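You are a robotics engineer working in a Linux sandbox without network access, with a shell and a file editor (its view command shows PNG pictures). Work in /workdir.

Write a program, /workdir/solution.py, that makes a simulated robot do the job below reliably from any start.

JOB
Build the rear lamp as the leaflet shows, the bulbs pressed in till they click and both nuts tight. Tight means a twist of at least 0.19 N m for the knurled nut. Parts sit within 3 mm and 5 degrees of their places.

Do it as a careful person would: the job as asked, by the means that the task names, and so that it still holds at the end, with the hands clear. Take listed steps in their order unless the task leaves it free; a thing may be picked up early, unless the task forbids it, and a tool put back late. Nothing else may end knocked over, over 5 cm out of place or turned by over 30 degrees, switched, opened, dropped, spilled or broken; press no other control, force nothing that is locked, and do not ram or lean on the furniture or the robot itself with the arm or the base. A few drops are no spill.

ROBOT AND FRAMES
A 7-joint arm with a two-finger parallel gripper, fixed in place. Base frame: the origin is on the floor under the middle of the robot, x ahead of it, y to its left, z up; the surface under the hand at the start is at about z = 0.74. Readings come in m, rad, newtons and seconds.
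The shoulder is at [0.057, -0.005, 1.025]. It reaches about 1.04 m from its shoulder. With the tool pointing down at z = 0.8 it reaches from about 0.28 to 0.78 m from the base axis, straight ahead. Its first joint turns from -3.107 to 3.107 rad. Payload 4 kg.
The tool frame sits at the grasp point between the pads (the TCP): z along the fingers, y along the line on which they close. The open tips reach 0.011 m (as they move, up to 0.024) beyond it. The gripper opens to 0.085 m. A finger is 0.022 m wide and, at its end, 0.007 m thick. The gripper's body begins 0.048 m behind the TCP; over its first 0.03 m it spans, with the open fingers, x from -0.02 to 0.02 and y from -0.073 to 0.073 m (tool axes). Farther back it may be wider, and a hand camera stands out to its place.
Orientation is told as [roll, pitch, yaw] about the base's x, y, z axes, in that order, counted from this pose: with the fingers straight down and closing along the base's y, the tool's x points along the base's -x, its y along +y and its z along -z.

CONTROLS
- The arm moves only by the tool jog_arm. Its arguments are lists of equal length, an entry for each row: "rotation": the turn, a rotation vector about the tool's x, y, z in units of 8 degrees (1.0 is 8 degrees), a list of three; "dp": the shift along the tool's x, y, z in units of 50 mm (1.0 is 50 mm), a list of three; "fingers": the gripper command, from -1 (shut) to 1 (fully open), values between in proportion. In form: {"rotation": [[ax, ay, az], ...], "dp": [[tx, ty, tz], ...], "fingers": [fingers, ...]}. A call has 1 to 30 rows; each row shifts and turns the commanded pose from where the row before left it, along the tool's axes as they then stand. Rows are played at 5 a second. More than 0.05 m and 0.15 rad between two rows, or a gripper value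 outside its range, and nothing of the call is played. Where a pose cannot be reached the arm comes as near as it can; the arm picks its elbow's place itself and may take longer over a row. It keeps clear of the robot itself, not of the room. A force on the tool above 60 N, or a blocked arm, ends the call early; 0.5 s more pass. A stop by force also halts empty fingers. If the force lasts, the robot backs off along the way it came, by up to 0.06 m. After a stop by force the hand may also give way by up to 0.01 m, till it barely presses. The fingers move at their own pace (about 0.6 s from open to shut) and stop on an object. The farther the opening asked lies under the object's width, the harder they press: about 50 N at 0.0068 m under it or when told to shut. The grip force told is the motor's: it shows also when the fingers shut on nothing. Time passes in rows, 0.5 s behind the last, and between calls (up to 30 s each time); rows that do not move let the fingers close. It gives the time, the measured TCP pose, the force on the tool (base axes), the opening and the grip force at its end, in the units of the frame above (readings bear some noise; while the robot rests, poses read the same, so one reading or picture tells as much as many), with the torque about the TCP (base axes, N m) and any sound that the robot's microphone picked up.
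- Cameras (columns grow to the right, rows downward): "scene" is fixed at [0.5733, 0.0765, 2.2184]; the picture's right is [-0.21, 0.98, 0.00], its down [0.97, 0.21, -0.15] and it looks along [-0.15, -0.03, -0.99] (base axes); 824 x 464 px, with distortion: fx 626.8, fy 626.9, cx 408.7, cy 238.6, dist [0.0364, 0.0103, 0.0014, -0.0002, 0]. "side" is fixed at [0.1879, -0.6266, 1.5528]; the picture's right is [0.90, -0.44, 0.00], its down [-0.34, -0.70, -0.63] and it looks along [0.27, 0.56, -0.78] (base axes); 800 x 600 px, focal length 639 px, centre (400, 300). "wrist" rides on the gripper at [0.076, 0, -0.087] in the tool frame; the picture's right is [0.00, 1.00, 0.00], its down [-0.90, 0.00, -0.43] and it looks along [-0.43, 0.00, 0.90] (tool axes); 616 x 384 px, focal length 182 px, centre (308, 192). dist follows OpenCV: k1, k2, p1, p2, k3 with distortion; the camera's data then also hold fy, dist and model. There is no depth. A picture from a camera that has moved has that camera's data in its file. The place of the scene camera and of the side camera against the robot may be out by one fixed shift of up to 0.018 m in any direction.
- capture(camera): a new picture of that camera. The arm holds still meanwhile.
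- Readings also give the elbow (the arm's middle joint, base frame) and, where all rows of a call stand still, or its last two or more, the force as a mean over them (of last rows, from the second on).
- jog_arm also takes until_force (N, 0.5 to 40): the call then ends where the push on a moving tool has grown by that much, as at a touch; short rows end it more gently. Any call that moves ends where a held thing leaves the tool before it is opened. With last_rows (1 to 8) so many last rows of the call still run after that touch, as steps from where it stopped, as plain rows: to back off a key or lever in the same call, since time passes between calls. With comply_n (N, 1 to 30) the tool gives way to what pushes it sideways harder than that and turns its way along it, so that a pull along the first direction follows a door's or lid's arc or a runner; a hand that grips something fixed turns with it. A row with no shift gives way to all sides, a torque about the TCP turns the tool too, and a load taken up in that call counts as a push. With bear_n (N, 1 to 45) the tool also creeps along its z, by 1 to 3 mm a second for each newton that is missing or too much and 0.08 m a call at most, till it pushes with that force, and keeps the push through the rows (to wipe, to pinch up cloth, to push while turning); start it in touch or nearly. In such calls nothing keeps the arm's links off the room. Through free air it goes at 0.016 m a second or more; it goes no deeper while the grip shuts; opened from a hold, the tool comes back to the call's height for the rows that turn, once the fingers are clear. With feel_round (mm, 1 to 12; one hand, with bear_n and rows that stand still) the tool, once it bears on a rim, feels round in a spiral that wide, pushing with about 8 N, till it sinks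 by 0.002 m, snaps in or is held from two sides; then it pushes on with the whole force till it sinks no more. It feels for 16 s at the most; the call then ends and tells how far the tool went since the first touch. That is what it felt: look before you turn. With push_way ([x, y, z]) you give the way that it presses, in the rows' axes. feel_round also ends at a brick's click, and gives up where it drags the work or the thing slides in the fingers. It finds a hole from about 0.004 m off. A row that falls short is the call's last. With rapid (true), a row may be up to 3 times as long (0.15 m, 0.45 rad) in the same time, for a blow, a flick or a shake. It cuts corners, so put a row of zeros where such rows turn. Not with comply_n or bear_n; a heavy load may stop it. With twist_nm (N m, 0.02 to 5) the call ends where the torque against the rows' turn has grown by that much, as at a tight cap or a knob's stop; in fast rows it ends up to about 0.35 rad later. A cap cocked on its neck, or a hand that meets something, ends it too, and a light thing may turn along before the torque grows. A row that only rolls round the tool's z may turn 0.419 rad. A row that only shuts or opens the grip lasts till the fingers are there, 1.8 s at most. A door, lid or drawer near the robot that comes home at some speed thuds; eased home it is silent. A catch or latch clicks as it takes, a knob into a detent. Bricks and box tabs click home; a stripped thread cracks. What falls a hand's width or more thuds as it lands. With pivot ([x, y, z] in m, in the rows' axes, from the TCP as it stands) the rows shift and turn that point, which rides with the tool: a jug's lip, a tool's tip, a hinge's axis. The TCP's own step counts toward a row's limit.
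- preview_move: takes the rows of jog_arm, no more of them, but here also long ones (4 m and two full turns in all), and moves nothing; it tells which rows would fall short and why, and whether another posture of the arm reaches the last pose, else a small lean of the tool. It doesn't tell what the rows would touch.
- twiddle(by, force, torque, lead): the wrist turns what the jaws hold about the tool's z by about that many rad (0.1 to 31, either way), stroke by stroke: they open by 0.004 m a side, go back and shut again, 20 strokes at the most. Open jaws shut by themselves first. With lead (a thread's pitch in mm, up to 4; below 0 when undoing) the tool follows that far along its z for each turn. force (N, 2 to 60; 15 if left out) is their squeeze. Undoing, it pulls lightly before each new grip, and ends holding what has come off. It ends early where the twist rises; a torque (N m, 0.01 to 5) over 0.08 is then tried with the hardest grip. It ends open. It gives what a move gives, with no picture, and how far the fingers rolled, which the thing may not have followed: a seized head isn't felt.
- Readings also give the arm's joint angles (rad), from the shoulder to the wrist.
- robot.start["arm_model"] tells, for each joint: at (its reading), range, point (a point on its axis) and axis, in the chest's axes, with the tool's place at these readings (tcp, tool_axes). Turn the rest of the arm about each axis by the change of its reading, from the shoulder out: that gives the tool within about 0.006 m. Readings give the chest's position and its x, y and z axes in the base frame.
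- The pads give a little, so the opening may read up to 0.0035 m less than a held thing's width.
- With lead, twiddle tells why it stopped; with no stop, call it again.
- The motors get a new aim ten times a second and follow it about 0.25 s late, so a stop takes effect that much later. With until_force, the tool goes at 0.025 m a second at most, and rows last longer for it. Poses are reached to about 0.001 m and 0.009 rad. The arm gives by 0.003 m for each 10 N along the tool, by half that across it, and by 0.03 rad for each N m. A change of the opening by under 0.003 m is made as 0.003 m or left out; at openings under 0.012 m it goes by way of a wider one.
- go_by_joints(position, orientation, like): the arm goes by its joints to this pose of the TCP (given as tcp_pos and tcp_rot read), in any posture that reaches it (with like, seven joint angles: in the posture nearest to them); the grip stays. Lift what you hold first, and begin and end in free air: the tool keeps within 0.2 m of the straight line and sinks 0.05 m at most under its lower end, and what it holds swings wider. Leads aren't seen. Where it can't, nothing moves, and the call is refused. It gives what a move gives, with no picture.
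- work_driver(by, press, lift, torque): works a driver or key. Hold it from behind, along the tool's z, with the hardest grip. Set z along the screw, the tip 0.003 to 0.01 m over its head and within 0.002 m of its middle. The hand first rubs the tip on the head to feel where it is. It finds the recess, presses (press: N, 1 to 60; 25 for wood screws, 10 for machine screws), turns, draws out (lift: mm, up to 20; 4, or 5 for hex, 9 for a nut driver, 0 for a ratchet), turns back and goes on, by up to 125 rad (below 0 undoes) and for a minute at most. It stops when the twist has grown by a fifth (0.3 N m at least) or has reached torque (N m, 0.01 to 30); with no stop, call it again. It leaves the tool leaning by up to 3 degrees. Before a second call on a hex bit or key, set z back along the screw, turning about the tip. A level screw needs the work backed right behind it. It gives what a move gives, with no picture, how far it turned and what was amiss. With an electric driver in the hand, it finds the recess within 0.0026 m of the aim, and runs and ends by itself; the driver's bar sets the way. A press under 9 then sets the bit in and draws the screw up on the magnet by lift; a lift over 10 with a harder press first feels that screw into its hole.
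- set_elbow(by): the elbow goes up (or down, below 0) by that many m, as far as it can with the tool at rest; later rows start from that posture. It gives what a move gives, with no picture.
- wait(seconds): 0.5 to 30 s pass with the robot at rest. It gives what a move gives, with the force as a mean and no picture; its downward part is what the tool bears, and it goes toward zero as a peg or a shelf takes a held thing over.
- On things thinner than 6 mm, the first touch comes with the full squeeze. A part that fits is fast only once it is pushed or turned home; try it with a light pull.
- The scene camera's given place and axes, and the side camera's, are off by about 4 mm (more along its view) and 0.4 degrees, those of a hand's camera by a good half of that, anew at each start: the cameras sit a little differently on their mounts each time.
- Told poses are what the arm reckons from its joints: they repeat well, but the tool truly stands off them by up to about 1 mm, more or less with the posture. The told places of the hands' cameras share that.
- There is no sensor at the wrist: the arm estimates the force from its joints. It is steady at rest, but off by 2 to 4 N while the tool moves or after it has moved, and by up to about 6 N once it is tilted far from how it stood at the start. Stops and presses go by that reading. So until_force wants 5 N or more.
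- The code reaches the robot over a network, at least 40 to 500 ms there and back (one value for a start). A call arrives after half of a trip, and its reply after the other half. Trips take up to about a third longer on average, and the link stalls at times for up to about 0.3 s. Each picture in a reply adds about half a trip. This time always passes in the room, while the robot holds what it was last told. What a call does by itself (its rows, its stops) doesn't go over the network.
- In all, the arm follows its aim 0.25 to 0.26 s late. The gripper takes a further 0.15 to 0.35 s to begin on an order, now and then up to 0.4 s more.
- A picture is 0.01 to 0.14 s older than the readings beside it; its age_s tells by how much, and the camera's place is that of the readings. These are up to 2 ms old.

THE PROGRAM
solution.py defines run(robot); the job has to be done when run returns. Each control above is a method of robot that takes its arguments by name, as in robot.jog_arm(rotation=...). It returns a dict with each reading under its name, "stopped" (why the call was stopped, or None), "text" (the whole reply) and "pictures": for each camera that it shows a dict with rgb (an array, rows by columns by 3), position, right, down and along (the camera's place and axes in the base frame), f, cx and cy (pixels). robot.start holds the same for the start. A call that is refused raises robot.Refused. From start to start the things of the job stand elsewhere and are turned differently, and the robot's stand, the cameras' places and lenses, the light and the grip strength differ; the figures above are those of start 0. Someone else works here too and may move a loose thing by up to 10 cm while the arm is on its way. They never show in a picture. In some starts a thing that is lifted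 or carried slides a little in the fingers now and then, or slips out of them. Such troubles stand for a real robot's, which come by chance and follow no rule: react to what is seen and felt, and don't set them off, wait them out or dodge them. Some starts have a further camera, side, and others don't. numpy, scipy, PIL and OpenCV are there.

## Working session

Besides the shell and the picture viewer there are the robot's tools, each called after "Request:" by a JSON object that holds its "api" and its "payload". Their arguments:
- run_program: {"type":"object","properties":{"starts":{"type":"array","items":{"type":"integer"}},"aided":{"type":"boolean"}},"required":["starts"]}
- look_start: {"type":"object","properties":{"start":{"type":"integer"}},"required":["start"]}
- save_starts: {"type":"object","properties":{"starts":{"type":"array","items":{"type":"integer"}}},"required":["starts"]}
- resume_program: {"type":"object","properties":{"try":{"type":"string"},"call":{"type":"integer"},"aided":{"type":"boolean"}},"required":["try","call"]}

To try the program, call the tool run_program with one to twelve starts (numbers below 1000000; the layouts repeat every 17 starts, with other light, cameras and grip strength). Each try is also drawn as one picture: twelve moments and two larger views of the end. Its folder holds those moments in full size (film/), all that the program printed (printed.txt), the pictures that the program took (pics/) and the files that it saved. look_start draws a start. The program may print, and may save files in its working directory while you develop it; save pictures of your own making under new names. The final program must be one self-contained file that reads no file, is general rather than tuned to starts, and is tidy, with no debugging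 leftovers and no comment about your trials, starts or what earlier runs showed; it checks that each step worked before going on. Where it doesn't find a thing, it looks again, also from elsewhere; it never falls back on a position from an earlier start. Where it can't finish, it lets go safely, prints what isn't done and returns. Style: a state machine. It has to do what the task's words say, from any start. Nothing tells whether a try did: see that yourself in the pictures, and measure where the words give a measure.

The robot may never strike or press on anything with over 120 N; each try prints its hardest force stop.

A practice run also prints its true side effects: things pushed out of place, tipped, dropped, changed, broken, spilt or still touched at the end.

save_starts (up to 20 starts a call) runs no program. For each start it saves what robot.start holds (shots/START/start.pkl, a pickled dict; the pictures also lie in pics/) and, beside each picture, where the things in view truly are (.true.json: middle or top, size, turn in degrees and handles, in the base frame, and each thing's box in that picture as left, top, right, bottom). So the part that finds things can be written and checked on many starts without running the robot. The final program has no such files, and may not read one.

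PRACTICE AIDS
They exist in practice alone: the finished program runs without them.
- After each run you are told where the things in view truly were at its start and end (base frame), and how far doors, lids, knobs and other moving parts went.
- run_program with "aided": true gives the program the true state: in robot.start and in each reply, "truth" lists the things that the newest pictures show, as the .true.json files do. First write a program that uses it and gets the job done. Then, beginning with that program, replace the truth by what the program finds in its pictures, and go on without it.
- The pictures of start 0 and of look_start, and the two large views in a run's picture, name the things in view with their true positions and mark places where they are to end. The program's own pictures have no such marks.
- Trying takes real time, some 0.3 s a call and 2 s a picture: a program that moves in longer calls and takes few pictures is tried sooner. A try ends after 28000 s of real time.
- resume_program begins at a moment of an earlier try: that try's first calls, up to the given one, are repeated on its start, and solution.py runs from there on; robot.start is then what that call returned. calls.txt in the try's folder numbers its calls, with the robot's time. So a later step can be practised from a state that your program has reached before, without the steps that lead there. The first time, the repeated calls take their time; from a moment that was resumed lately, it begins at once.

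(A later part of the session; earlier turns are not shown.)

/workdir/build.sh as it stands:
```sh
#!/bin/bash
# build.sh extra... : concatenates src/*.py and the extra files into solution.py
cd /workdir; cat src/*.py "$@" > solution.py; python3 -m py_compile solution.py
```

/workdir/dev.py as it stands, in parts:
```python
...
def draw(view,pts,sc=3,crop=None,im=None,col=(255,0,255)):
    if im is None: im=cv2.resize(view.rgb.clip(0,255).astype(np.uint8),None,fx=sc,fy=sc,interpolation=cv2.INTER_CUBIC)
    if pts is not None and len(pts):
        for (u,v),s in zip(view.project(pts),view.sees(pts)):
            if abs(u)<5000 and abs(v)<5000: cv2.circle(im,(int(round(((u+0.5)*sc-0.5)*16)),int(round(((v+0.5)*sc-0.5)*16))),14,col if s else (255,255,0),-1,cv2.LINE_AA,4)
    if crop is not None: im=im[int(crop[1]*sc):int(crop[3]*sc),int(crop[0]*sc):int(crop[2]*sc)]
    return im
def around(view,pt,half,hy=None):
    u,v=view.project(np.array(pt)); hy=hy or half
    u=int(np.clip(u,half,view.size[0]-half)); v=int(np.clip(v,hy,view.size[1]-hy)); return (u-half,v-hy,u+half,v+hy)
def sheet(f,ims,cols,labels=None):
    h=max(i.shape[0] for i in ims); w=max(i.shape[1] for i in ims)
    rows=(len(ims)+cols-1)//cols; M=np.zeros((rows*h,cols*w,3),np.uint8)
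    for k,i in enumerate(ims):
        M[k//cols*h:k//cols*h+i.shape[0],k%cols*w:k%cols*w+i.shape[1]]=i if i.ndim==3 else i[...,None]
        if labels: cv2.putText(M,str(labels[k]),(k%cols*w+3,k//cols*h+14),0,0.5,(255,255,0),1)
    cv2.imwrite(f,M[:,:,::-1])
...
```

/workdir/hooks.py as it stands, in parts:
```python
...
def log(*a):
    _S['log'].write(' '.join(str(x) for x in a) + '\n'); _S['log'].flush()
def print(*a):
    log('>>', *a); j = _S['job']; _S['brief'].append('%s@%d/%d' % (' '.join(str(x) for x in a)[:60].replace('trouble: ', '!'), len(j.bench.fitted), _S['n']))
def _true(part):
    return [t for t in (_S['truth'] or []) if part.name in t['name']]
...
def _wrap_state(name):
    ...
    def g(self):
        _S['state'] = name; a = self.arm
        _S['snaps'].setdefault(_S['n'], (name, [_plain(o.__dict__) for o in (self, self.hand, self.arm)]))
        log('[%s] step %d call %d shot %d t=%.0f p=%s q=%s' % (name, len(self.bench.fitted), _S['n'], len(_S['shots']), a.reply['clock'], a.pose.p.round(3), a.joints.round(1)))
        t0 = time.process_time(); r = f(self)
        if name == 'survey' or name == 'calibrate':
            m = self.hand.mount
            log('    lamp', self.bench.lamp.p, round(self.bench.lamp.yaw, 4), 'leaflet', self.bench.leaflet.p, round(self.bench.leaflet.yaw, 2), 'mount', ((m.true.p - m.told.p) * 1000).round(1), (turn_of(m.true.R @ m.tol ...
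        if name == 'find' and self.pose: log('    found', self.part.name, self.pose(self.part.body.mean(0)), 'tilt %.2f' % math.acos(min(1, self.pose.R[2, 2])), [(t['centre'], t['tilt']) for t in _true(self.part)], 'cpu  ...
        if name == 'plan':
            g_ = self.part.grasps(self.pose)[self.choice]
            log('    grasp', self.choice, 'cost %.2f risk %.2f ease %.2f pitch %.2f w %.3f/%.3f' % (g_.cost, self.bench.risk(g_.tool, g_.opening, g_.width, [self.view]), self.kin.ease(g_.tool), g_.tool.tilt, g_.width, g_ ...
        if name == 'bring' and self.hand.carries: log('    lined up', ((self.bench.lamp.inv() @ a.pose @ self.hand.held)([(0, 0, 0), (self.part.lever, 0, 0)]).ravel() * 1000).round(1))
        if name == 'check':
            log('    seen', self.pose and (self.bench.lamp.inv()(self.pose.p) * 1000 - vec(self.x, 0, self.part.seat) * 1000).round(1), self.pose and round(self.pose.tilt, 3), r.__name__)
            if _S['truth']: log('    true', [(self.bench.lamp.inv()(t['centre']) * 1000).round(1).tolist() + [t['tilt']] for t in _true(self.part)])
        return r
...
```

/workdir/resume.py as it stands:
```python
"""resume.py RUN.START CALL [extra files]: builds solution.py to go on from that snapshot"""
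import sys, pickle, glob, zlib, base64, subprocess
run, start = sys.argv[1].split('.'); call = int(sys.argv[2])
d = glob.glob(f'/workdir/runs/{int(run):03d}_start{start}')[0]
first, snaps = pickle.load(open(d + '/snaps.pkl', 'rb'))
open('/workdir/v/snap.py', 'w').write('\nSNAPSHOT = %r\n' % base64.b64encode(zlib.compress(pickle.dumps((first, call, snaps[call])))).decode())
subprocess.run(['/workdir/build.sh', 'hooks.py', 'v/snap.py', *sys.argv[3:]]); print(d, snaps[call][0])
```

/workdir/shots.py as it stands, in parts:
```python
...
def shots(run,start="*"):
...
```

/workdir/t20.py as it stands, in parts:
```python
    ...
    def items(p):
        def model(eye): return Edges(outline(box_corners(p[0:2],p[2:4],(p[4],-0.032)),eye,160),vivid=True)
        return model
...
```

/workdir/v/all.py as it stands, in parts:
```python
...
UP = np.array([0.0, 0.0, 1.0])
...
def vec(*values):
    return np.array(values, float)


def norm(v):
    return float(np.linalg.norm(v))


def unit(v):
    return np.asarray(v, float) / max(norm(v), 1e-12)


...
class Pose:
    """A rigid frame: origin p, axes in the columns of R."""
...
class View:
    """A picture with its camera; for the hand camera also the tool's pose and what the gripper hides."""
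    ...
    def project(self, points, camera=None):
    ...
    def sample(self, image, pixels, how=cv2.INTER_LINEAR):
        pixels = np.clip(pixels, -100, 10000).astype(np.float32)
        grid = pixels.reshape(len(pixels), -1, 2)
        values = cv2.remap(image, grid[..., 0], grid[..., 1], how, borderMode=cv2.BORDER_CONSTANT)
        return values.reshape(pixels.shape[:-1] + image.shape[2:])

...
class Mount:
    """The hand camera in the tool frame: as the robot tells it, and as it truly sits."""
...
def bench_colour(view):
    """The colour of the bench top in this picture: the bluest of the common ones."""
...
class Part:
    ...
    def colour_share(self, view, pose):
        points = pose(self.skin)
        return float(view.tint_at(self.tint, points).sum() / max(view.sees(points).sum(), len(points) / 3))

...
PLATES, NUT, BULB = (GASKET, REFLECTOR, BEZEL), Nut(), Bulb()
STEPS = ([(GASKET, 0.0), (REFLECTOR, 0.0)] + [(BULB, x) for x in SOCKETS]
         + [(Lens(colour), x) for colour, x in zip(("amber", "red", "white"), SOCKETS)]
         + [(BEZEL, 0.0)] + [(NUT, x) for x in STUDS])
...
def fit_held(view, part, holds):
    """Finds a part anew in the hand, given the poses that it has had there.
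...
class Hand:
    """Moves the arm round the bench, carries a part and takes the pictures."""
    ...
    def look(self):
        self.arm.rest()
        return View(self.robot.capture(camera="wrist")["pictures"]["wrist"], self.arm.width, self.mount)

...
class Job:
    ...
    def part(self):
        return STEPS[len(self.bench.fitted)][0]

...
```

```bash
cd /workdir; cat > t25.py <<'EOF'
from shots import *
ims=[];lab=[]
for s,idx in ((7,(45,46)),(13,(53,54))):
    V=shots(20,s)
    for i in idx:
        v=V[i]; P=v.pose
        ims.append(draw(v,P(BULB.skin),5,around(v,P((0,0,0.018)),36,36))); lab.append('%d %.2f'%(s,BULB.colour_share(v,P)))
        print(s,i,v.gains,bench_colour(v),v.sample(v.soft,v.project(P(BULB.skin))).mean(0),v.sample(v.rgb,v.project(P(BULB.skin))).mean(0))
    ims.append(draw(v,None,0.6)); lab.append('')
sheet('v/a.png',ims,3,lab)
EOF
python3 t25.py; sed -n 447,460p runs/020_start16/calls.txt;  sed -n 290,306p runs/020_start14/calls.txt; grep -n -B42 -A6 -m1 "did not close" runs/020_start15/log.txt | cut -c1-200
```

```text
7 45 [0.9412 0.9672 0.9921] [116.875  144.75   157.2344] [108.9544  98.5159  69.5492] [115.3214 101.3722  69.2673]
7 46 [0.9457 0.9749 0.9956] [116.3125 143.6055 156.6875] [113.2271 112.0592  97.1037] [118.7936 114.0675  96.7726]
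13 53 [0.8988 0.9388 0.9573] [122.3867 149.1328 162.9609] [113.2638 104.8834  71.6088] [128.6013 114.1405  77.2286]
13 54 [1.2222 1.2399 1.2613] [ 90.     112.9092 123.6836] [120.1143 115.8309  98.7516] [98.1056 93.196  77.9334]
447 692.4 s jog_arm
448 693.4 s jog_arm
449 693.6 s capture
450 696.3 s jog_arm
451 697.3 s jog_arm
452 697.5 s capture
453 698.4 s jog_arm
454 700.5 s jog_arm
455 701.6 s jog_arm
456 701.7 s capture
457 703.1 s jog_arm
458 704.8 s wait
459 706.0 s jog_arm
460 707.3 s jog_arm
290 461.9 s jog_arm
291 462.1 s capture
292 467.9 s jog_arm
293 469.0 s jog_arm
294 469.1 s capture
295 470.1 s jog_arm
296 472.1 s jog_arm
297 473.2 s jog_arm
298 473.3 s capture
299 474.5 s jog_arm
300 475.5 s jog_arm
301 476.6 s jog_arm
302 477.6 s jog_arm
303 479.1 s jog_arm
304 480.7 s wait
305 482.0 s jog_arm
306 483.2 s jog_arm
313-      height 24.1 (enough 17.0)
314-      #564 jog_arm t=784 p=[0.4258, 0.4098, 0.8288] F=[0.5, 0.8, 2.2] T=[-0.32, 0.15, 0.08] w=0.0452/43 stop='touch' heard=None 
315-      height 21.6 (enough 17.0)
316-[bring] step 7 call 565 shot 116 t=785 p=[0.426 0.41  0.831] q=[ 0.5  0.8 -0.5  1.4  0.3  1.   1.3]
317-      held [-0.7  0.  18. ] now [-0.8  0.1  1.4] 0.5  TRUE [-2.1 -0.4  3.8] 1
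318-      fit [ 0.   0.  -0.   0.   0.  -0.1] share 1.00 n 77
319-      held [-0.7  0.  18. ] now [-0.8  0.1  1.5] 0.5  TRUE [-2.7 -0.6  4. ] 1
320-    lined up [-62.    0.5  23.7 -32.    0.5  23.6]
321-[insert] step 7 call 575 shot 118 t=795 p=[0.426 0.408 0.831] q=[ 0.5  0.8 -0.5  1.4  0.3  1.   1.3]
322-      height 23.7 (enough 17.0)
323-      #576 jog_arm t=798 p=[0.4264, 0.4081, 0.8242] F=[2.0, 1.2, 2.9] T=[-0.34, 0.21, 0.1] w=0.0452/44 stop='touch' heard=None 
324-      height 17.0 (enough 17.0)
325-[bring] step 7 call 577 shot 118 t=798 p=[0.426 0.409 0.831] q=[ 0.5  0.8 -0.5  1.4  0.3  1.   1.3]
326-      held [-0.7  0.  18. ] now [-0.8  0.1  1.4] 0.3  TRUE [-2.4 -0.3  3.8] 1
327-      fit [-0.  -0.1 -0.  -0.   0.  -0.2] share 1.00 n 78
328-      held [-0.7  0.  18. ] now [-0.7  0.1  1.5] 0.4  TRUE [-2.4 -0.3  3.2] 1
329-    lined up [-61.5  -0.7  24.5 -31.5  -0.7  24.7]
330-[insert] step 7 call 588 shot 120 t=809 p=[0.427 0.41  0.832] q=[ 0.5  0.8 -0.5  1.4  0.3  1.   1.3]
331-      height 24.5 (enough 17.0)
332-      #589 jog_arm t=811 p=[0.427, 0.4091, 0.8284] F=[1.1, 0.4, 0.4] T=[-0.08, 0.2, 0.11] w=0.0452/44 stop='touch' heard=None 
333-      height 21.3 (enough 17.0)
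334-[bring] step 7 call 590 shot 120 t=812 p=[0.428 0.41  0.832] q=[ 0.5  0.8 -0.5  1.4  0.3  1.   1.3]
335-      held [-0.7  0.  18. ] now [-0.8  0.1  1.4] 0.3  TRUE [-2.2 -0.9  3.5] 1
336-      fit [-0. -0. -0. -0.  0. -0.] share 1.00 n 77
337-      held [-0.7  0.  18. ] now [-0.7  0.1  1.4] 0.7  TRUE [-2.1 -0.9  3.7] 1
338-    lined up [-59.2   0.   24.2 -29.2   0.1  24.3]
339-[insert] step 7 call 598 shot 122 t=820 p=[0.425 0.41  0.831] q=[ 0.5  0.8 -0.5  1.4  0.3  1.   1.3]
340-      height 24.2 (enough 17.0)
341-      #599 jog_arm t=821 p=[0.4249, 0.4106, 0.8302] F=[-0.8, 0.6, 2.2] T=[-0.46, 0.04, -0.01] w=0.0452/44 stop='touch' heard=None 
342-      height 23.1 (enough 17.0)
343-[bring] step 7 call 600 shot 122 t=822 p=[0.425 0.411 0.831] q=[ 0.5  0.8 -0.5  1.4  0.3  1.   1.3]
344->> trouble: the white lens does not go on from this hold
345-[recover] step 7 call 600 shot 122 t=822 p=[0.425 0.411 0.831] q=[ 0.5  0.8 -0.5  1.4  0.3  1.   1.3]
346-[lay_down] step 7 call 600 shot 122 t=822 p=[0.425 0.411 0.831] q=[ 0.5  0.8 -0.5  1.4  0.3  1.   1.3]
347-      #602 jog_arm t=830 p=[0.7911, 0.167, 0.7763] F=[1.5, 1.5, 3.1] T=[-0.24, 0.58, 0.13] w=0.0452/43 stop='touch' heard=None 
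348-[find] step 7 call 604 shot 122 t=833 p=[0.79  0.166 0.836] q=[ 0.2  1.3  0.1  0.3 -0.   1.4 -0.2]
349-    found white lens [0.7901 0.1672 0.7536] tilt 0.00 [([0.79, 0.167, 0.756], 0)] cpu 0.3
350-[plan] step 7 call 611 shot 124 t=842 p=[0.77  0.07  0.843] q=[ 0.   0.9 -0.1  1.2 -0.   0.7  0.2]
351-    grasp 55 cost 0.40 risk 0.00 ease 0.97 pitch 0.20 w 0.046/0.070 rest None plates 0 cpu 0.2
352-[take] step 7 call 611 shot 124 t=842 p=[0.77  0.07  0.843] q=[ 0.   0.9 -0.1  1.2 -0.   0.7  0.2]
353-      fit [-0.1  0.3  0.1 -0.   0.   0. ] share 0.81 n 62
354-      fit [-0.2  0.   0.1 -0.1 -0.  -0. ] share 0.73 n 56
355:>> trouble: the fingers did not close on the white lens
356-[recover] step 7 call 624 shot 126 t=856 p=[0.786 0.168 0.773] q=[ 0.3  1.2  0.1  0.7 -0.   1.  -0.2]
357-[find] step 7 call 625 shot 126 t=857 p=[0.785 0.167 0.823] q=[ 0.3  1.1  0.1  0.7 -0.   1.1 -0.2]
358-    found white lens [0.7916 0.1499 0.7536] tilt 0.00 [([0.792, 0.15, 0.756], 0)] cpu 0.3
359-[plan] step 7 call 632 shot 128 t=864 p=[0.769 0.069 0.843] q=[ 0.   0.9 -0.1  1.2 -0.   0.7  0.2]
360-    grasp 55 cost 0.40 risk 0.00 ease 1.00 pitch 0.20 w 0.046/0.070 rest None plates 0 cpu 0.2
361-[take] step 7 call 632 shot 128 t=864 p=[0.769 0.069 0.843] q=[ 0.   0.9 -0.1  1.2 -0.   0.7  0.2]
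```

View /workdir/v/a.png

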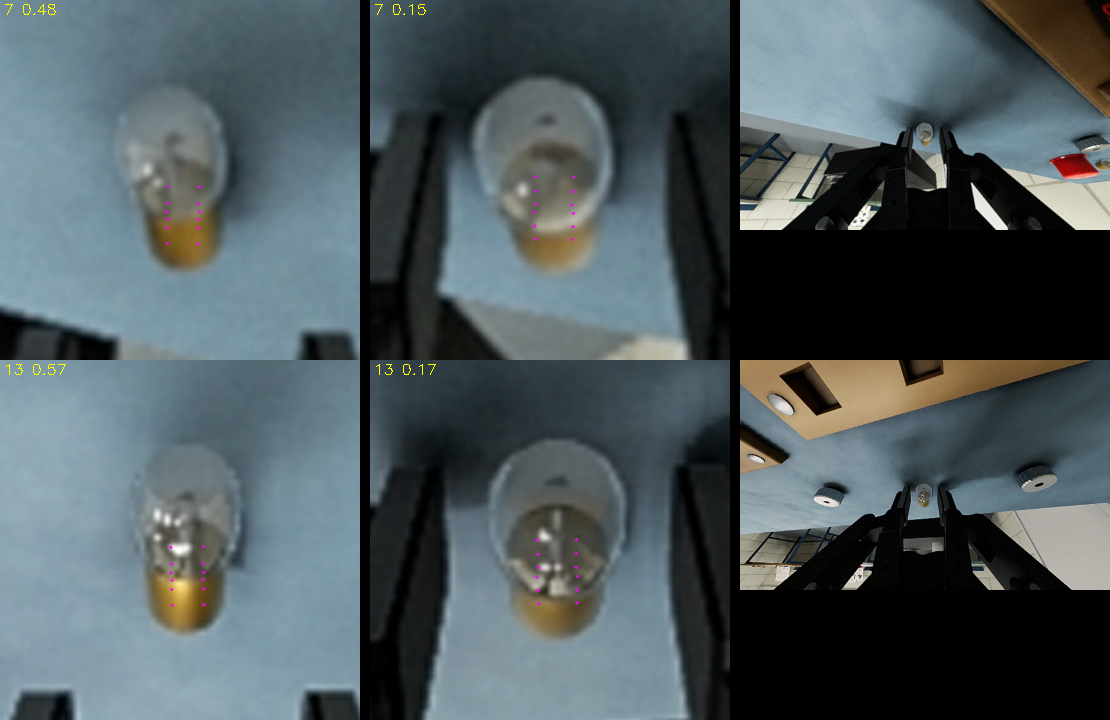

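```bash
cd /workdir; cat > v/x1.py <<'EOF'
VERBOSE = ('take',)
_close = Hand.close
def close(self, part, pose, grasp):
    log('tool', self.arm.pose.p, 'grasp', grasp.tool.p, 'pose', pose.p)
    try: _close(self, part, pose, grasp)
    finally:
        self.look(); log([t for t in _true(part)])
    raise SystemExit
def closing(self, part, pose, grasp):
    try: close(self, part, pose, grasp)
    except Trouble: raise SystemExit
Hand.close = closing
EOF
python3 resume.py 20.16 449 v/x1.py; ls runs/020_start16/film | head -3; grep -c . runs/020_start16/calls.txt
```

```text
/workdir/runs/020_start16 plan
00_0s.png
01_90s.png
02_180s.png
1004
```

Request:
{"api": "resume_program", "payload": {"try": "020_start16", "call": 449, "aided": true}}

```text
start 16: the program ran to its end; ended at 694 s after 0 calls; force stops 0; side effects: none; picture: runs/021_start16/film.png
truly, at the start (base frame, m): lamp gasket middle [0.315, 0.581, 0.756], turned 47.0 degrees; lamp reflector middle [0.254, 0.636, 0.762], turned 45.0 degrees; amber lens middle [0.401, 0.302, 0.756], turned 5.0 degrees; red lens middle [0.681, 0.398, 0.756], turned 44.0 degrees; white lens middle [0.621, 0.49, 0.756], turned 131.0 degrees; lamp bezel middle [0.165, 0.697, 0.757], turned 46.0 degrees; lamp bulb middle [0.488, 0.185, 0.749], turned -116.0 degrees; lamp bulb middle [0.767, 0.062, 0.749], turned -102.0 degrees; lamp bulb middle [0.738, 0.241, 0.749], turned -17.0 degrees; knurled nut middle [0.658, 0.105, 0.748], turned -104.0 degrees; knurled nut middle [0.319, 0.348, 0.748], turned 119.0 degrees
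truly, at the end (base frame, m): lamp gasket middle [0.488, 0.417, 0.774], turned 135.0 degrees; lamp reflector middle [0.488, 0.417, 0.784], turned -45.0 degrees; amber lens middle [0.444, 0.461, 0.802], turned -40.0 degrees; red lens middle [0.488, 0.417, 0.802], turned -32.0 degrees; white lens middle [0.621, 0.49, 0.756], turned 131.0 degrees; lamp bezel middle [0.165, 0.697, 0.757], turned 46.0 degrees; lamp bulb middle [0.532, 0.374, 0.791], turned -78.0 degrees; lamp bulb middle [0.488, 0.417, 0.791], turned -74.0 degrees; lamp bulb middle [0.444, 0.461, 0.791], turned -173.0 degrees; knurled nut middle [0.657, 0.104, 0.748], turned -105.0 degrees; knurled nut middle [0.319, 0.348, 0.748], turned 119.0 degrees; leaflet middle [0.748, 0.654, 0.873], turned -58.0 degrees
1586, in plan
    for _, self.choice, direct in self.rated_grasps()[:40]:
                                  ~~~~~~~~~~~~~~~~~^^
  File "solution.py", line 1531, in rated_grasps
    cost = grasp.cost + self.bench.risk(grasp.tool, grasp.opening, grasp.width, [self.view])
                        ~~~~~~~~~~~~~~~^^^^^^^^^^^^^^^^^^^^^^^^^^^^^^^^^^^^^^^^^^^^^^^^^^^^^
  File "solution.py", line 1119, in risk
    bare = np.max([view.tint_at("bench", points) for view in views] or [np.ones(len(points))], axis=0)
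                   ^^^^^^^^^^^^
AttributeError: 'NoneType' object has no attribute 'tint_at'
```

```bash
cd /workdir; cat >> v/x1.py <<'EOF'
def RESUME(job):
    job.choice, job.resting_place = 64, None
    return job.take
EOF
python3 resume.py 20.16 449 v/x1.py; sed -i "s/_S\['snaps'\].setdefault(_S\['n'\], (name, \[_plain(o.__dict__) for o in (self, self.hand, self.arm)\]))/_S['snaps'][_S['n']] = (name, [_plain(o.__dict__) for o in (self, self.hand, self.arm)])/" hooks.py; grep -n "snaps'\]" hooks.py | cut -c1-150
```

```text
/workdir/runs/020_start16 plan
55:        _S['snaps'][_S['n']] = (name, [_plain(o.__dict__) for o in (self, self.hand, self.arm)])
131:        pickle.dump(_S['shots'], open('shots.pkl', 'wb')); pickle.dump((first, _S['snaps']), open('snaps.pkl', 'wb')); builtins.print('; '.join(_S
```

Request:
{"api": "resume_program", "payload": {"try": "020_start16", "call": 449, "aided": true}}

```text
start 16: the program ran to its end; ended at 708 s after 13 calls; force stops 0; side effects: ws lens white is still touched; picture: runs/022_start16/film.png
truly, at the start (base frame, m): lamp gasket middle [0.315, 0.581, 0.756], turned 47.0 degrees; lamp reflector middle [0.254, 0.636, 0.762], turned 45.0 degrees; amber lens middle [0.401, 0.302, 0.756], turned 5.0 degrees; red lens middle [0.681, 0.398, 0.756], turned 44.0 degrees; white lens middle [0.621, 0.49, 0.756], turned 131.0 degrees; lamp bezel middle [0.165, 0.697, 0.757], turned 46.0 degrees; lamp bulb middle [0.488, 0.185, 0.749], turned -116.0 degrees; lamp bulb middle [0.767, 0.062, 0.749], turned -102.0 degrees; lamp bulb middle [0.738, 0.241, 0.749], turned -17.0 degrees; knurled nut middle [0.658, 0.105, 0.748], turned -104.0 degrees; knurled nut middle [0.319, 0.348, 0.748],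 turned 119.0 degrees
truly, at the end (base frame, m): lamp gasket middle [0.488, 0.417, 0.774], turned 135.0 degrees; lamp reflector middle [0.488, 0.417, 0.784], turned -45.0 degrees; amber lens middle [0.444, 0.461, 0.802], turned -40.0 degrees; red lens middle [0.488, 0.417, 0.802], turned -32.0 degrees; white lens middle [0.622, 0.49, 0.756], turned 131.0 degrees; lamp bezel middle [0.165, 0.697, 0.757], turned 46.0 degrees; lamp bulb middle [0.532, 0.374, 0.791], turned -78.0 degrees; knurled nut middle [0.657, 0.104, 0.748], turned -105.0 degrees; knurled nut middle [0.319, 0.348, 0.748], turned 119.0 degrees; leaflet middle [0.748, 0.654, 0.873], turned -58.0 degrees
 above exception, another exception occurred:

Traceback (most recent call last):
  File "solution.py", line 1962, in run
    job.run(state)
    ~~~~~~~^^^^^^^
  File "solution.py", line 1391, in run
    state = state()
  File "solution.py", line 1892, in g
    t0 = time.process_time(); r = f(self)
                                  ~^^^^^^
  File "solution.py", line 1628, in take
    hand.close(self.part, self.pose, grasp)
    ~~~~~~~~~~^^^^^^^^^^^^^^^^^^^^^^^^^^^^^
  File "solution.py", line 1979, in closing
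    except Trouble: raise SystemExit
                    ^^^^^^^^^^^^^^^^
SystemExit
```

```bash
cd /workdir; cut -c1-220 runs/022_start16/log.txt | head -24; python3 - <<'EOF'
from shots import *
V=shots(22,16); ims=[]
for v in V: ims.append(draw(v,None,3,around(v,v.pose((0,0,0.018)),70,70)))
W=shots(20,16)
for i in (100,101,102,103): v=W[i]; ims.append(draw(v,None,3,around(v,(0.621,0.49,0.756),70,70)))
sheet('v/a.png',ims,4)
EOF
```

```text
[take] step 7 call 449 shot 0 t=693 p=[0.592 0.481 0.844] q=[ 0.7  0.9 -0.1  1.1  0.2  0.7 -0.1]
      #450 jog_arm t=696 p=[0.6174, 0.4881, 0.8055] F=[-1.3, -2.0, -0.3] T=[0.16, -0.21, 0.19] w=0.0700/0 stop='' heard=None 
      #451 jog_arm t=697 p=[0.6175, 0.4877, 0.8066] F=[-1.2, -2.4, -0.3] T=[0.22, -0.17, 0.17] w=0.0700/0 stop='' heard=None 
      fit [ 0.1  0.5  0.1  0.   0.  -0. ] share 0.71 n 54
      #453 jog_arm t=698 p=[0.6183, 0.4882, 0.8065] F=[-0.8, -2.4, -0.2] T=[0.13, -0.12, 0.23] w=0.0700/0 stop='' heard=None 
      #454 jog_arm t=700 p=[0.6178, 0.4885, 0.773] F=[-0.9, -1.3, 0.0] T=[0.1, -0.27, 0.09] w=0.0700/0 stop='' heard=None 
      #455 jog_arm t=701 p=[0.6179, 0.4885, 0.7733] F=[-1.0, -1.3, 0.2] T=[0.09, -0.28, 0.09] w=0.0700/0 stop='' heard=None 
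      fit [ 0.1 -0.1  0.1  0.   0.  -0. ] share 0.67 n 51
      #457 jog_arm t=703 p=[0.619, 0.489, 0.7732] F=[-0.5, -0.8, -0.1] T=[-0.06, -0.23, 0.01] w=0.0700/0 stop='' heard=None 
      #458 jog_arm t=704 p=[0.6183, 0.4888, 0.7732] F=[-1.2, -1.4, -0.5] T=[0.04, -0.22, 0.11] w=0.0700/0 stop='' heard=None 
tool [0.6183 0.4888 0.7732] grasp [0.6186 0.4886 0.7735] pose [0.621  0.4901 0.7403]
      #459 jog_arm t=705 p=[0.6185, 0.4884, 0.7731] F=[-1.2, -1.4, -0.4] T=[0.03, -0.18, 0.1] w=0.0452/4 stop='' heard=None 
      #460 wait t=706 p=[0.6185, 0.4884, 0.7731] F=[-1.1, -1.3, -0.5] T=[0.03, -0.2, 0.1] w=0.0452/4 stop='' heard=None 
      #461 jog_arm t=708 p=[0.6185, 0.4884, 0.7731] F=[-1.1, -1.3, -0.4] T=[0.04, -0.19, 0.1] w=0.0452/4 stop='' heard=None 
[{'name': 'white lens', 'centre': [0.622, 0.49, 0.756], 'size': [0.053, 0.053, 0.032], 'yaw': 131.0, 'tilt': 0, 'foot_top_z': [0.74, 0.772]}]
Traceback (most recent call last):
  File "solution.py", line 1978, in closing
    try: close(self, part, pose, grasp)
         ~~~~~^^^^^^^^^^^^^^^^^^^^^^^^^
  File "solution.py", line 1973, in close
    try: _close(self, part, pose, grasp)
         ~~~~~~^^^^^^^^^^^^^^^^^^^^^^^^^
  File "solution.py", line 1334, in close
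    raise Trouble(f"the fingers did not close on the {part.name}")
```

View /workdir/v/a.png

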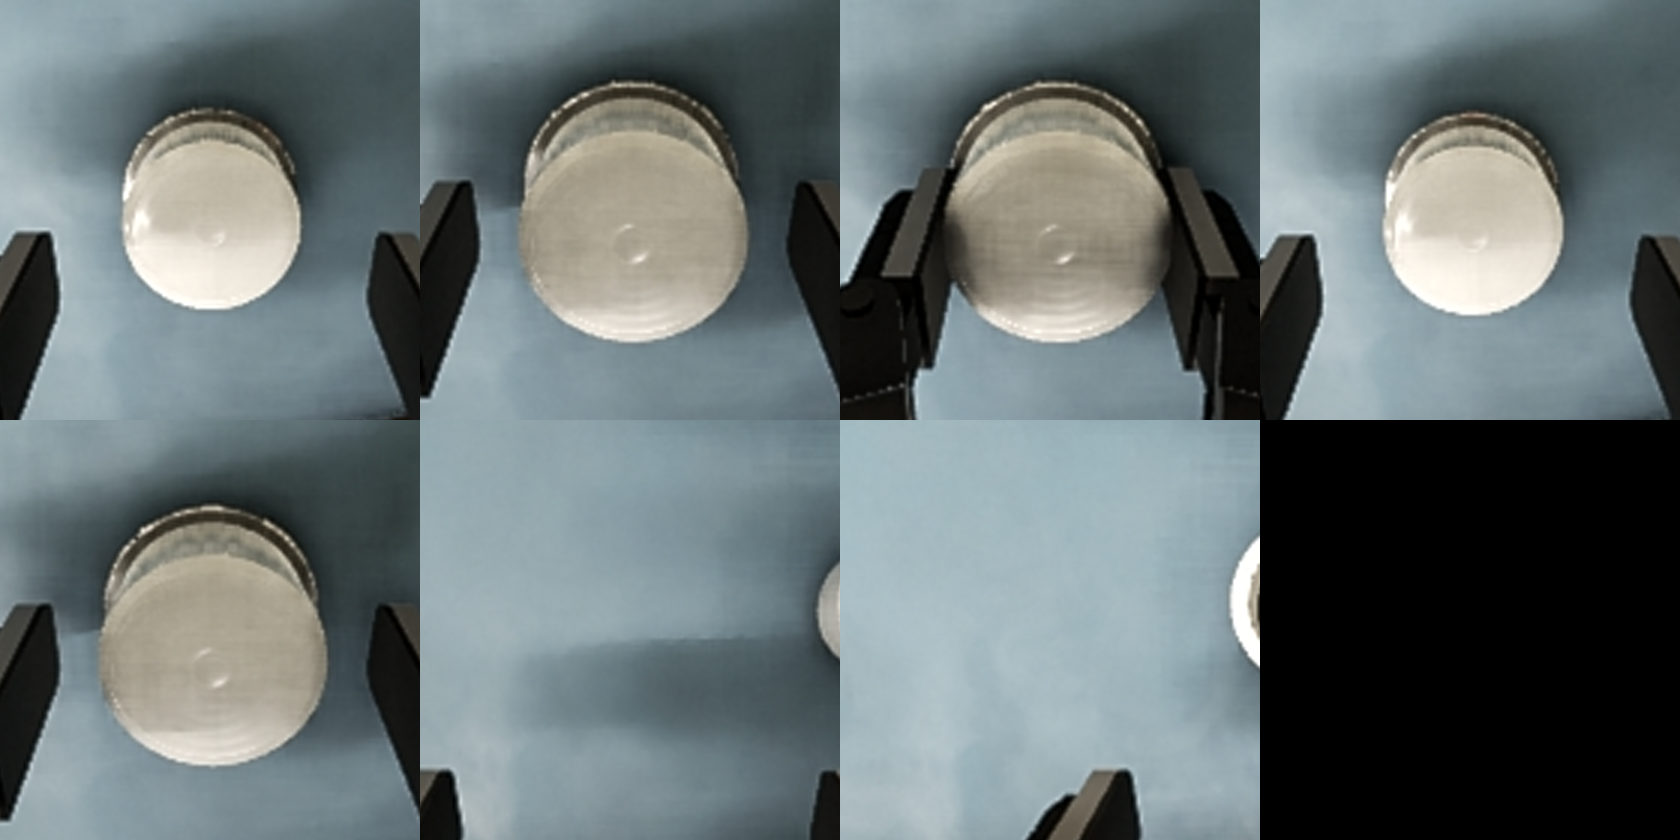

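```bash
cd /workdir; cat > t26.py <<'EOF'
import re,glob,collections
R=collections.defaultdict(list)
for d in sorted(glob.glob('runs/020_*')):
    st=None
    for l in open(d+'/log.txt'):
        m=re.match(r'\[(\w+)\] step (\d+)',l)
        if m: st=(m[1],int(m[2]))
        m=re.search(r'w=([\d.]+)/(\d+) stop=.touch',l)
        if m and st[0] in('insert','lay_down'): R['GRBBBLLLZNN'[st[1]]].append('%s:%.1f/%s'%(d.split('start')[1],float(m[1])*1000,m[2]))
for k,v in R.items(): print(k,' '.join(dict.fromkeys(v)))
EOF
python3 t26.py
cat > t27.py <<'EOF'
from shots import *
D=[]
for d in sorted(glob.glob('runs/020_*')):
    s=int(d.split('start')[1]); V=shots(20,s); first=None; k=0
    for i,v in enumerate(V):
        if v.tag.startswith('take'): first=None
        if v.tag in('bring wrist','insert wrist'):
            if first is None: first=v.held; k+=1
            T=[t for t in v.truth if v.part.name in t['name']]
            if not T: continue
            t=min(T,key=lambda t:norm(vec(*t['centre'])-v.tool.p))
            D.append(dict(start=s,i=i,hold=k,s=v.s|{'pic':v.s['pic']|{'rgb':cv2.imencode('.png',v.s['pic']['rgb'])[1]}},first=(first.p,first.R),true=t))
    del V
pickle.dump(D,open('v/held.pkl','wb')); print(len(D))
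EOF
python3 t27.py
```

```text
G 10:58.0/51 12:58.0/48 13:58.1/43 14:58.1/30 15:58.1/45 16:58.0/50 16:58.0/51 4:58.1/54 5:58.1/51 6:58.1/59 7:58.1/53 8:58.0/56
R 10:58.0/51 12:58.0/48 13:58.1/43 14:58.1/29 15:58.1/45 16:58.0/50 4:58.1/54 5:58.1/51 6:58.1/59 7:58.1/53 8:58.0/57
B 10:18.0/19 10:38.9/19 12:20.3/18 12:17.9/18 12:18.5/18 12:17.9/17 13:18.1/21 15:18.2/18 15:18.2/16 15:18.2/17 16:18.0/18 4:17.9/16 5:18.1/19 6:18.1/17 6:18.1/16 6:18.1/15 7:18.0/16
L 12:45.5/17 12:45.2/5 14:45.5/17 14:45.5/18 14:45.9/17 15:45.2/44 15:45.2/43 16:45.2/48 5:45.6/18 5:45.9/19
Z 12:58.0/49 14:58.1/30 15:58.1/46 4:58.1/54 5:58.1/50 6:14.4/59 6:58.1/58 8:58.0/56
N 12:25.2/19 12:25.2/18 14:25.7/16 14:26.1/17 15:25.1/16 4:25.1/17 5:25.1/18 5:25.1/16 6:25.9/17 6:25.5/15 8:25.6/17 8:25.6/16
267
```

```bash
cd /workdir; cat > t28.py <<'EOF'
from shots import *
D=pickle.load(open('v/held.pkl','rb'))
def load(e):
    s=e['s']; m=Mount(); m.true=Pose(*s['mount']); p=dict(s['pic']); p['rgb']=cv2.imdecode(p['rgb'],1)
    v=View(p,s['width'],m); v.part=STEPS[s['step']][0]; v.tag=s['tag']; v.lamp=Pose(*s['lamp']); return v
def axes(v):
    across=v.tool.R[:,1]; ahead=unit(np.cross(across,UP)); return np.array([ahead,across,np.cross(ahead,across)])
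def centre(part): return vec(0,0,(part.body[:,2].max()+part.body[:,2].min())/2)
if __name__=='__main__':
  key=None
  for e in D:
    v=load(e); part=v.part
    if sys.argv[1] not in part.name: continue
    if key!=(e['start'],e['hold']): key=(e['start'],e['hold']); holds=[Pose(*e['first'])]; print(); print('%2d %-6s'%(e['start'],part.name[:6]),end=' '); n=0
    n+=1
    if n>3: continue
    h,slid=fit_held(v,part,holds)
    if slid: holds.append(h)
    c=centre(part); A=axes(v); t=vec(*e['true']['centre']); a0=(v.tool@holds[0])(c)
    f=lambda x:'(%4.1f %4.1f %4.1f)'%tuple(1000*A@x)
    print('| true',f(t-a0),'t%d'%e['true']['tilt'],'err',f((v.tool@h)(c)-t) if h else None,'t%d'%round(math.degrees((v.tool@h).tilt)) if h else '','S' if slid else ' ',end=' ')
EOF
python3 t28.py lens; python3 t28.py bulb; python3 t28.py nut
```

```text
10 amber  | true (-0.4 -0.5 -0.2) t0 err (-0.4  0.5  0.1) t0   | true (-0.2 -0.8  0.3) t0 err (-0.5  0.8 -0.4) t0   
10 red le | true (-0.2 -0.5 -0.3) t0 err ( 0.8  0.5 -0.7) t2 S | true (-0.9 -0.4 -0.0) t1 err ( 1.5  0.4 -1.2) t0   
10 white  | true (-0.4 -0.5  1.1) t0 err (-0.7  0.6  1.0) t1 S | true (-0.3 -0.0  1.2) t0 err (-1.0  0.1  1.1) t0   
12 amber  | true (-0.4 -0.2 -0.6) t0 err ( 0.1  0.2  0.7) t0   | true (-0.0 -0.0 -1.0) t0 err (-0.3  0.0  0.9) t0   
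12 red le | true (-0.6  0.2 -0.2) t0 err ( 0.0 -0.2  0.1) t0   | true (-0.8 -0.4 -0.2) t0 err ( 0.2  0.4 -0.1) t0   
12 white  | true ( 1.6  0.0 -0.3) t0 err (-0.6 -0.0  0.1) t2 S | true ( 2.0  0.1 -0.4) t1 err (-0.9 -0.1  0.2) t0   
14 amber  | true ( 0.4 -0.2 -0.1) t0 err (-1.4  0.2  0.3) t1 S | true ( 0.6 -0.6 -0.0) t0 err (-1.7  0.6  0.3) t0   
14 red le | true ( 0.7 -0.9  0.0) t0 err (-1.0  0.8 -0.0) t0   | true ( 1.4 -0.2 -0.7) t0 err (-2.0  0.1  0.6) t0   
14 white  | true ( 0.8 -0.7 -0.5) t0 err (-2.2  0.7  1.5) t1 S | true ( 0.2 -0.2 -0.7) t1 err (-1.8  0.2  2.0) t0   
15 amber  | true (-0.4  0.8 -0.3) t0 err ( 0.5 -0.7 -0.0) t1   | true (-0.1  0.8 -0.4) t0 err (-1.1 -0.7  1.2) t1 S 
15 red le | true (-1.1 -1.2 -0.2) t1 err ( 1.4  1.2 -1.7) t3 S | true (-1.1 -1.1 -0.1) t3 err ( 1.4  1.1 -1.9) t0   
15 white  | true ( 1.9 -1.4 -4.5) t3 err (-1.1  1.5  3.1) t3 S | true ( 1.8 -1.2 -4.0) t1 err (-0.7  1.3  2.2) t1   | true ( 1.6 -0.5 -4.5) t4 err (-2.1  0.6  3.9) t2   
15 white  | true ( 0.5 -0.6 -0.5) t0 err (-0.3  0.6 -1.6) t1 S | true (-0.4 -0.7 -0.1) t0 err ( 0.3  0.7  0.8) t0   
16 amber  | true ( 0.4  0.1 -0.7) t1 err (-0.6 -0.1  1.1) t1   | true ( 0.8  0.2 -0.3) t0 err (-1.0 -0.1  0.5) t0   
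16 red le | true (-2.1 -0.3  0.5) t1 err ( 0.9  0.3 -0.1) t2 S | true (-1.4  0.0  0.0) t3 err ( 0.1  0.1  0.7) t0   
 4 amber  | true ( 0.1 -0.8  0.5) t0 err (-0.6  0.8 -0.3) t0   | true (-0.5 -1.1 -0.3) t0 err (-0.1  1.1  0.3) t0   
 4 red le | true (-0.0  0.9  1.2) t0 err ( 0.5 -1.0 -0.6) t0   | true ( 0.1  1.0  0.3) t0 err ( 0.3 -1.0  0.1) t0   
 4 white  | true ( 1.3  1.5 -0.5) t0 err (-1.4 -1.5  1.7) t0   | true ( 1.0  1.2  0.5) t0 err (-0.9 -1.3  0.8) t0   
 5 amber  | true (-0.2 -0.4 -0.2) t0 err ( 0.6  0.4  1.1) t0   | true (-0.1 -0.2  0.2) t0 err ( 0.3  0.2  1.0) t0   
 5 red le | true (-0.8 -0.2 -0.6) t0 err ( 0.0  0.2  0.5) t0   | true (-1.1  0.5 -0.3) t0 err ( 0.3 -0.5  0.2) t0   
 5 white  | true ( 0.1  0.4 -0.2) t0 err (-0.6 -0.4 -2.4) t0 S | true (-0.3  0.8 -0.2) t0 err (-0.3 -0.8 -2.2) t0   
 6 amber  | true (-0.1  0.6 -0.8) t0 err ( 1.1 -0.6 -0.1) t2 S | true ( 0.0  0.6 -0.5) t1 err (-0.6 -0.6  0.9) t1   
 6 red le | true (-1.0  0.7 -0.1) t0 err ( 1.1 -0.7  0.0) t0   | true (-1.5  0.5 -0.2) t0 err ( 1.7 -0.6  0.1) t0   
 6 white  | true (-0.7  0.6 -0.1) t0 err ( 1.8 -0.6  0.4) t2 S | true ( 0.1  0.5 -0.5) t2 err ( 1.0 -0.5  0.7) t0   
 8 amber  | true ( 0.2 -0.8  0.2) t0 err (-0.6  0.8  0.3) t0   | true ( 0.1 -0.6 -0.3) t0 err (-0.4  0.6  0.7) t0   
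 8 red le | true ( 0.3 -1.6  0.1) t0 err ( 0.8  1.6 -0.6) t1 S | true ( 0.3 -1.5 -0.2) t2 err ( 0.8  1.6 -0.6) t0   
 8 white  | true ( 1.0 -0.8 -0.7) t0 err (-1.3  0.8  1.7) t0   | true ( 0.7 -1.4 -0.7) t0 err (-0.8  1.4  0.7) t0   
10 bulb   | true ( 0.3 -0.2 -0.9) t1 err ( 0.2  0.2 -1.4) t1 S | true ( 1.4 -0.6 -1.4) t1 err (-1.0  0.6 -0.9) t0   
10 bulb   | true ( 1.1 -0.3 -0.9) t2 err (-0.9  0.6 -0.7) t1 S | true ( 0.6 -0.1 -1.2) t1 err (-0.6  0.4 -0.7) t0   
10 bulb   | true ( 1.5 -0.7 -1.9) t1 err (-1.2  0.9  0.2) t1 S | true ( 2.1 -0.4 -1.2) t1 err (-2.2  0.5  0.2) t1   
12 bulb   | true ( 1.6 -0.5 -3.9) t1 err (-0.4  0.5 -0.1) t5 S | true ( 0.6 -0.3 -4.0) t4 err ( 0.1  0.4 -0.4) t0   | true ( 1.3 -0.1 -4.3) t4 err (-0.4  0.1  0.1) t0   
12 bulb   | true ( 0.4 -0.1 -1.8) t2 err ( 0.3  0.1 -0.0) t3 S | true ( 0.5 -0.6 -1.0) t4 err (-0.7  0.9 -1.2) t3 S 
12 bulb   | true ( 0.6 -0.2 -0.5) t1 err ( 0.2  0.1 -0.4) t3 S | true ( 0.3 -0.2 -0.8) t3 err (-0.5  0.1 -0.1) t3   
13 bulb   | true ( 0.5  0.6 -0.3) t1 err (-0.4 -0.6  0.0) t0   | true ( 0.4  0.0 -0.4) t1 err (-0.6 -0.1  0.1) t0   
13 bulb   | true (-0.3  0.1 -1.9) t1 err ( 0.7  0.1 -0.2) t1 S | true ( 0.1  0.5 -1.8) t1 err ( 0.2 -0.3 -0.3) t0   
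14 bulb   | true (-0.5  1.2  0.1) t0 err ( 0.5 -1.3 -0.3) t0   | true (-0.3  1.1  0.3) t0 err ( 0.2 -1.1 -0.6) t1   
14 bulb   | true (-0.3  0.0 -0.8) t0 err ( 0.3 -0.0 -0.3) t0   | true ( 0.0  0.8 -1.3) t0 err (-0.3 -0.8 -0.1) t0   
14 bulb   | true ( 1.6  1.2 -0.8) t2 err (-1.7 -1.0 -0.2) t0   | true ( 0.9  0.7 -0.2) t2 err (-1.1 -0.6 -1.0) t0   
15 bulb   | true ( 0.1 -1.4 -1.5) t2 err (-0.2  1.4  0.7) t0   | true ( 0.2 -1.2 -1.4) t2 err (-0.3  1.1  0.4) t0   
15 bulb   | true (-0.0 -1.5 -0.7) t1 err ( 0.8  1.5 -0.1) t3 S | true ( 0.2 -0.7 -1.1) t3 err (-0.3  0.6  0.6) t3   
15 bulb   | true ( 4.9 -1.1 -1.3) t5 err (-4.0  1.0  2.4) t4 S | true ( 4.3 -0.7 -1.8) t2 err (-4.3  0.7  1.8) t4   | true ( 6.1 -0.2 -1.4) t10 err (-5.0  0.1  3.3) t4   
15 bulb   | true ( 1.7 -1.2 -1.0) t4 err (-1.6  1.2  0.7) t0   | true ( 1.5 -0.4 -1.0) t4 err (-1.6  0.5 -0.1) t0   | true ( 1.8 -0.7 -0.7) t3 err (-1.7  0.7  0.5) t0   
16 bulb   | true ( 1.1  0.1 -0.6) t1 err (-1.1 -0.2  0.4) t0   | true ( 1.5 -0.1 -0.4) t1 err (-1.6  0.0  0.0) t0   
16 bulb   | true ( 1.1 -0.2 -1.9) t1 err (-1.0  0.1  1.2) t0   | true ( 0.9  0.5 -3.0) t0 err (-0.9 -0.5  0.5) t1 S 
16 bulb   | true ( 0.7  0.9 -1.5) t1 err (-0.7 -0.7  0.4) t0   | true (-0.2 -0.0 -3.1) t0 err ( 0.0  0.2  0.8) t0 S 
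 4 bulb   | true ( 0.3  0.0 -0.2) t2 err (-0.4  0.1 -0.3) t0   | true ( 0.7  0.0 -0.2) t2 err (-0.8  0.3 -0.4) t1 S 
 4 bulb   | true (-0.3  1.1 -0.2) t1 err ( 0.3 -1.2 -0.5) t0   | true (-0.7  0.5 -0.7) t1 err ( 0.5 -0.5 -0.2) t0   
 4 bulb   | true (-1.3  0.5 -0.4) t2 err ( 1.2 -0.6 -0.6) t0   | true (-0.6  0.4 -1.1) t2 err ( 0.4 -0.5  0.1) t0   
 5 bulb   | true ( 1.1 -0.5 -1.4) t2 err (-1.2  0.4  0.3) t0   | true ( 1.4 -0.5 -0.9) t2 err (-1.5  0.4 -0.0) t0   
 5 bulb   | true ( 1.1 -0.1 -1.1) t1 err (-1.2 -0.1 -0.1) t0   | true ( 0.9 -0.4 -1.1) t1 err (-1.0  0.3  0.2) t0   
 5 bulb   | true ( 1.7 -0.3 -1.4) t1 err (-1.8  0.2  0.3) t0   | true ( 0.8 -0.2 -1.4) t1 err (-0.9  0.1  0.3) t0   
 6 bulb   | true ( 0.5 -0.5 -0.6) t1 err (-0.7  0.4 -0.7) t0   | true ( 0.6 -0.9 -1.2) t1 err (-0.8  0.7 -0.3) t1 S 
 6 bulb   | true (-0.6  0.3 -1.0) t1 err ( 0.6 -0.4  0.5) t0   | true (-0.2  0.0 -0.5) t1 err ( 0.1 -0.0 -0.2) t0   
 6 bulb   | true (-0.2 -0.1 -1.5) t1 err ( 0.1  0.2  0.4) t0   | true (-0.1  0.7 -1.5) t1 err (-0.1 -0.6  0.3) t0   
 7 bulb   | true (-0.8  0.4 -1.5) t1 err ( 0.7 -0.3  0.5) t0   | true ( 0.1 -0.8 -1.0) t1 err (-0.2  0.9 -12.6) t0 S 
 8 bulb   | true (-0.4 -0.5 -0.5) t0 err ( 0.4  0.5  0.2) t0   | true (-1.1  0.2 -0.6) t0 err ( 1.0 -0.2  0.4) t0   
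 8 bulb   | true ( 0.9 -1.1  0.1) t3 err (-0.8  1.0 -0.2) t0   | true ( 1.1 -0.8 -0.3) t3 err (-1.0  0.8  0.4) t0   
 8 bulb   | true ( 0.0 -0.9 -0.2) t1 err (-0.1  1.1 -0.5) t0   | true ( 0.0 -0.8 -0.5) t1 err (-0.1  0.9 -0.1) t0   
12 nut    | true (-0.8 -0.3  0.2) t0 err ( 0.3  0.3 -1.1) t0   | true (-1.4  0.1 -0.3) t0 err ( 1.0 -0.1 -0.6) t0   
12 nut    | true (-0.3 -0.4  0.1) t0 err ( 0.1  0.4 -0.3) t0   | true (-0.3 -0.3 -0.2) t0 err ( 0.4  0.3 -0.3) t2 S 
14 nut    | true ( 0.5 -0.9 -0.3) t0 err (-0.6  0.9  0.1) t0   | true ( 0.5 -1.1  0.2) t0 err (-0.7  1.1 -0.3) t0   
14 nut    | true ( 0.4  0.3 -0.4) t0 err (-0.4 -0.3  0.5) t0   | true ( 0.8  1.0 -0.2) t0 err (-0.9 -1.0  0.2) t0   
15 nut    | true (-0.1  0.2 -0.3) t0 err (-0.2 -0.2 -0.3) t0   | true (-0.8 -0.2 -0.3) t0 err ( 0.5  0.2 -0.3) t0   
15 nut    | true (-0.8  1.2 -0.2) t0 err ( 1.1 -1.2 -0.1) t3 S | true (-0.3  0.8  0.0) t3 err ( 0.6 -0.8  0.3) t3   
 4 nut    | true ( 1.6  0.0  0.2) t0 err (-1.2 -0.0  0.8) t0   | true ( 1.1 -0.3  0.2) t0 err (-0.8  0.3  0.8) t0   
 4 nut    | true (-0.6 -0.8  0.1) t0 err ( 0.7  0.8 -0.4) t1 S | true (-0.7 -0.5  0.3) t2 err ( 0.7  0.5 -0.6) t1   
 5 nut    | true (-1.3  0.1  0.1) t0 err ( 1.1 -0.1 -0.2) t0   | true (-1.6 -0.8  0.3) t0 err ( 1.4  0.8 -0.3) t0   
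 5 nut    | true ( 0.2  0.4  0.5) t0 err ( 0.1 -0.4  0.0) t0   | true ( 0.5  1.0  0.2) t0 err (-0.2 -1.1  0.3) t0   
 6 nut    | true ( 0.0 -0.1 -0.1) t1 err (-0.3  0.1 -0.4) t0   | true ( 0.4  0.4  0.3) t1 err (-0.7 -0.4 -0.8) t0   
 6 nut    | true (-0.2 -1.0 -0.7) t0 err (-0.1  1.0  0.3) t0   | true (-0.7 -0.7  0.3) t0 err ( 0.4  0.7 -0.7) t0   
 8 nut    | true (-1.2  0.6 -0.1) t1 err ( 0.9 -0.6 -0.4) t0   | true (-1.5  1.2 -0.1) t1 err ( 1.2 -1.2 -0.4) t0   
 8 nut    | true (-1.5 -0.5  0.4) t0 err ( 1.1  0.5 -0.8) t0   | true (-1.7 -1.6  0.6) t0 err ( 1.3  1.6 -1.1) t0   
```

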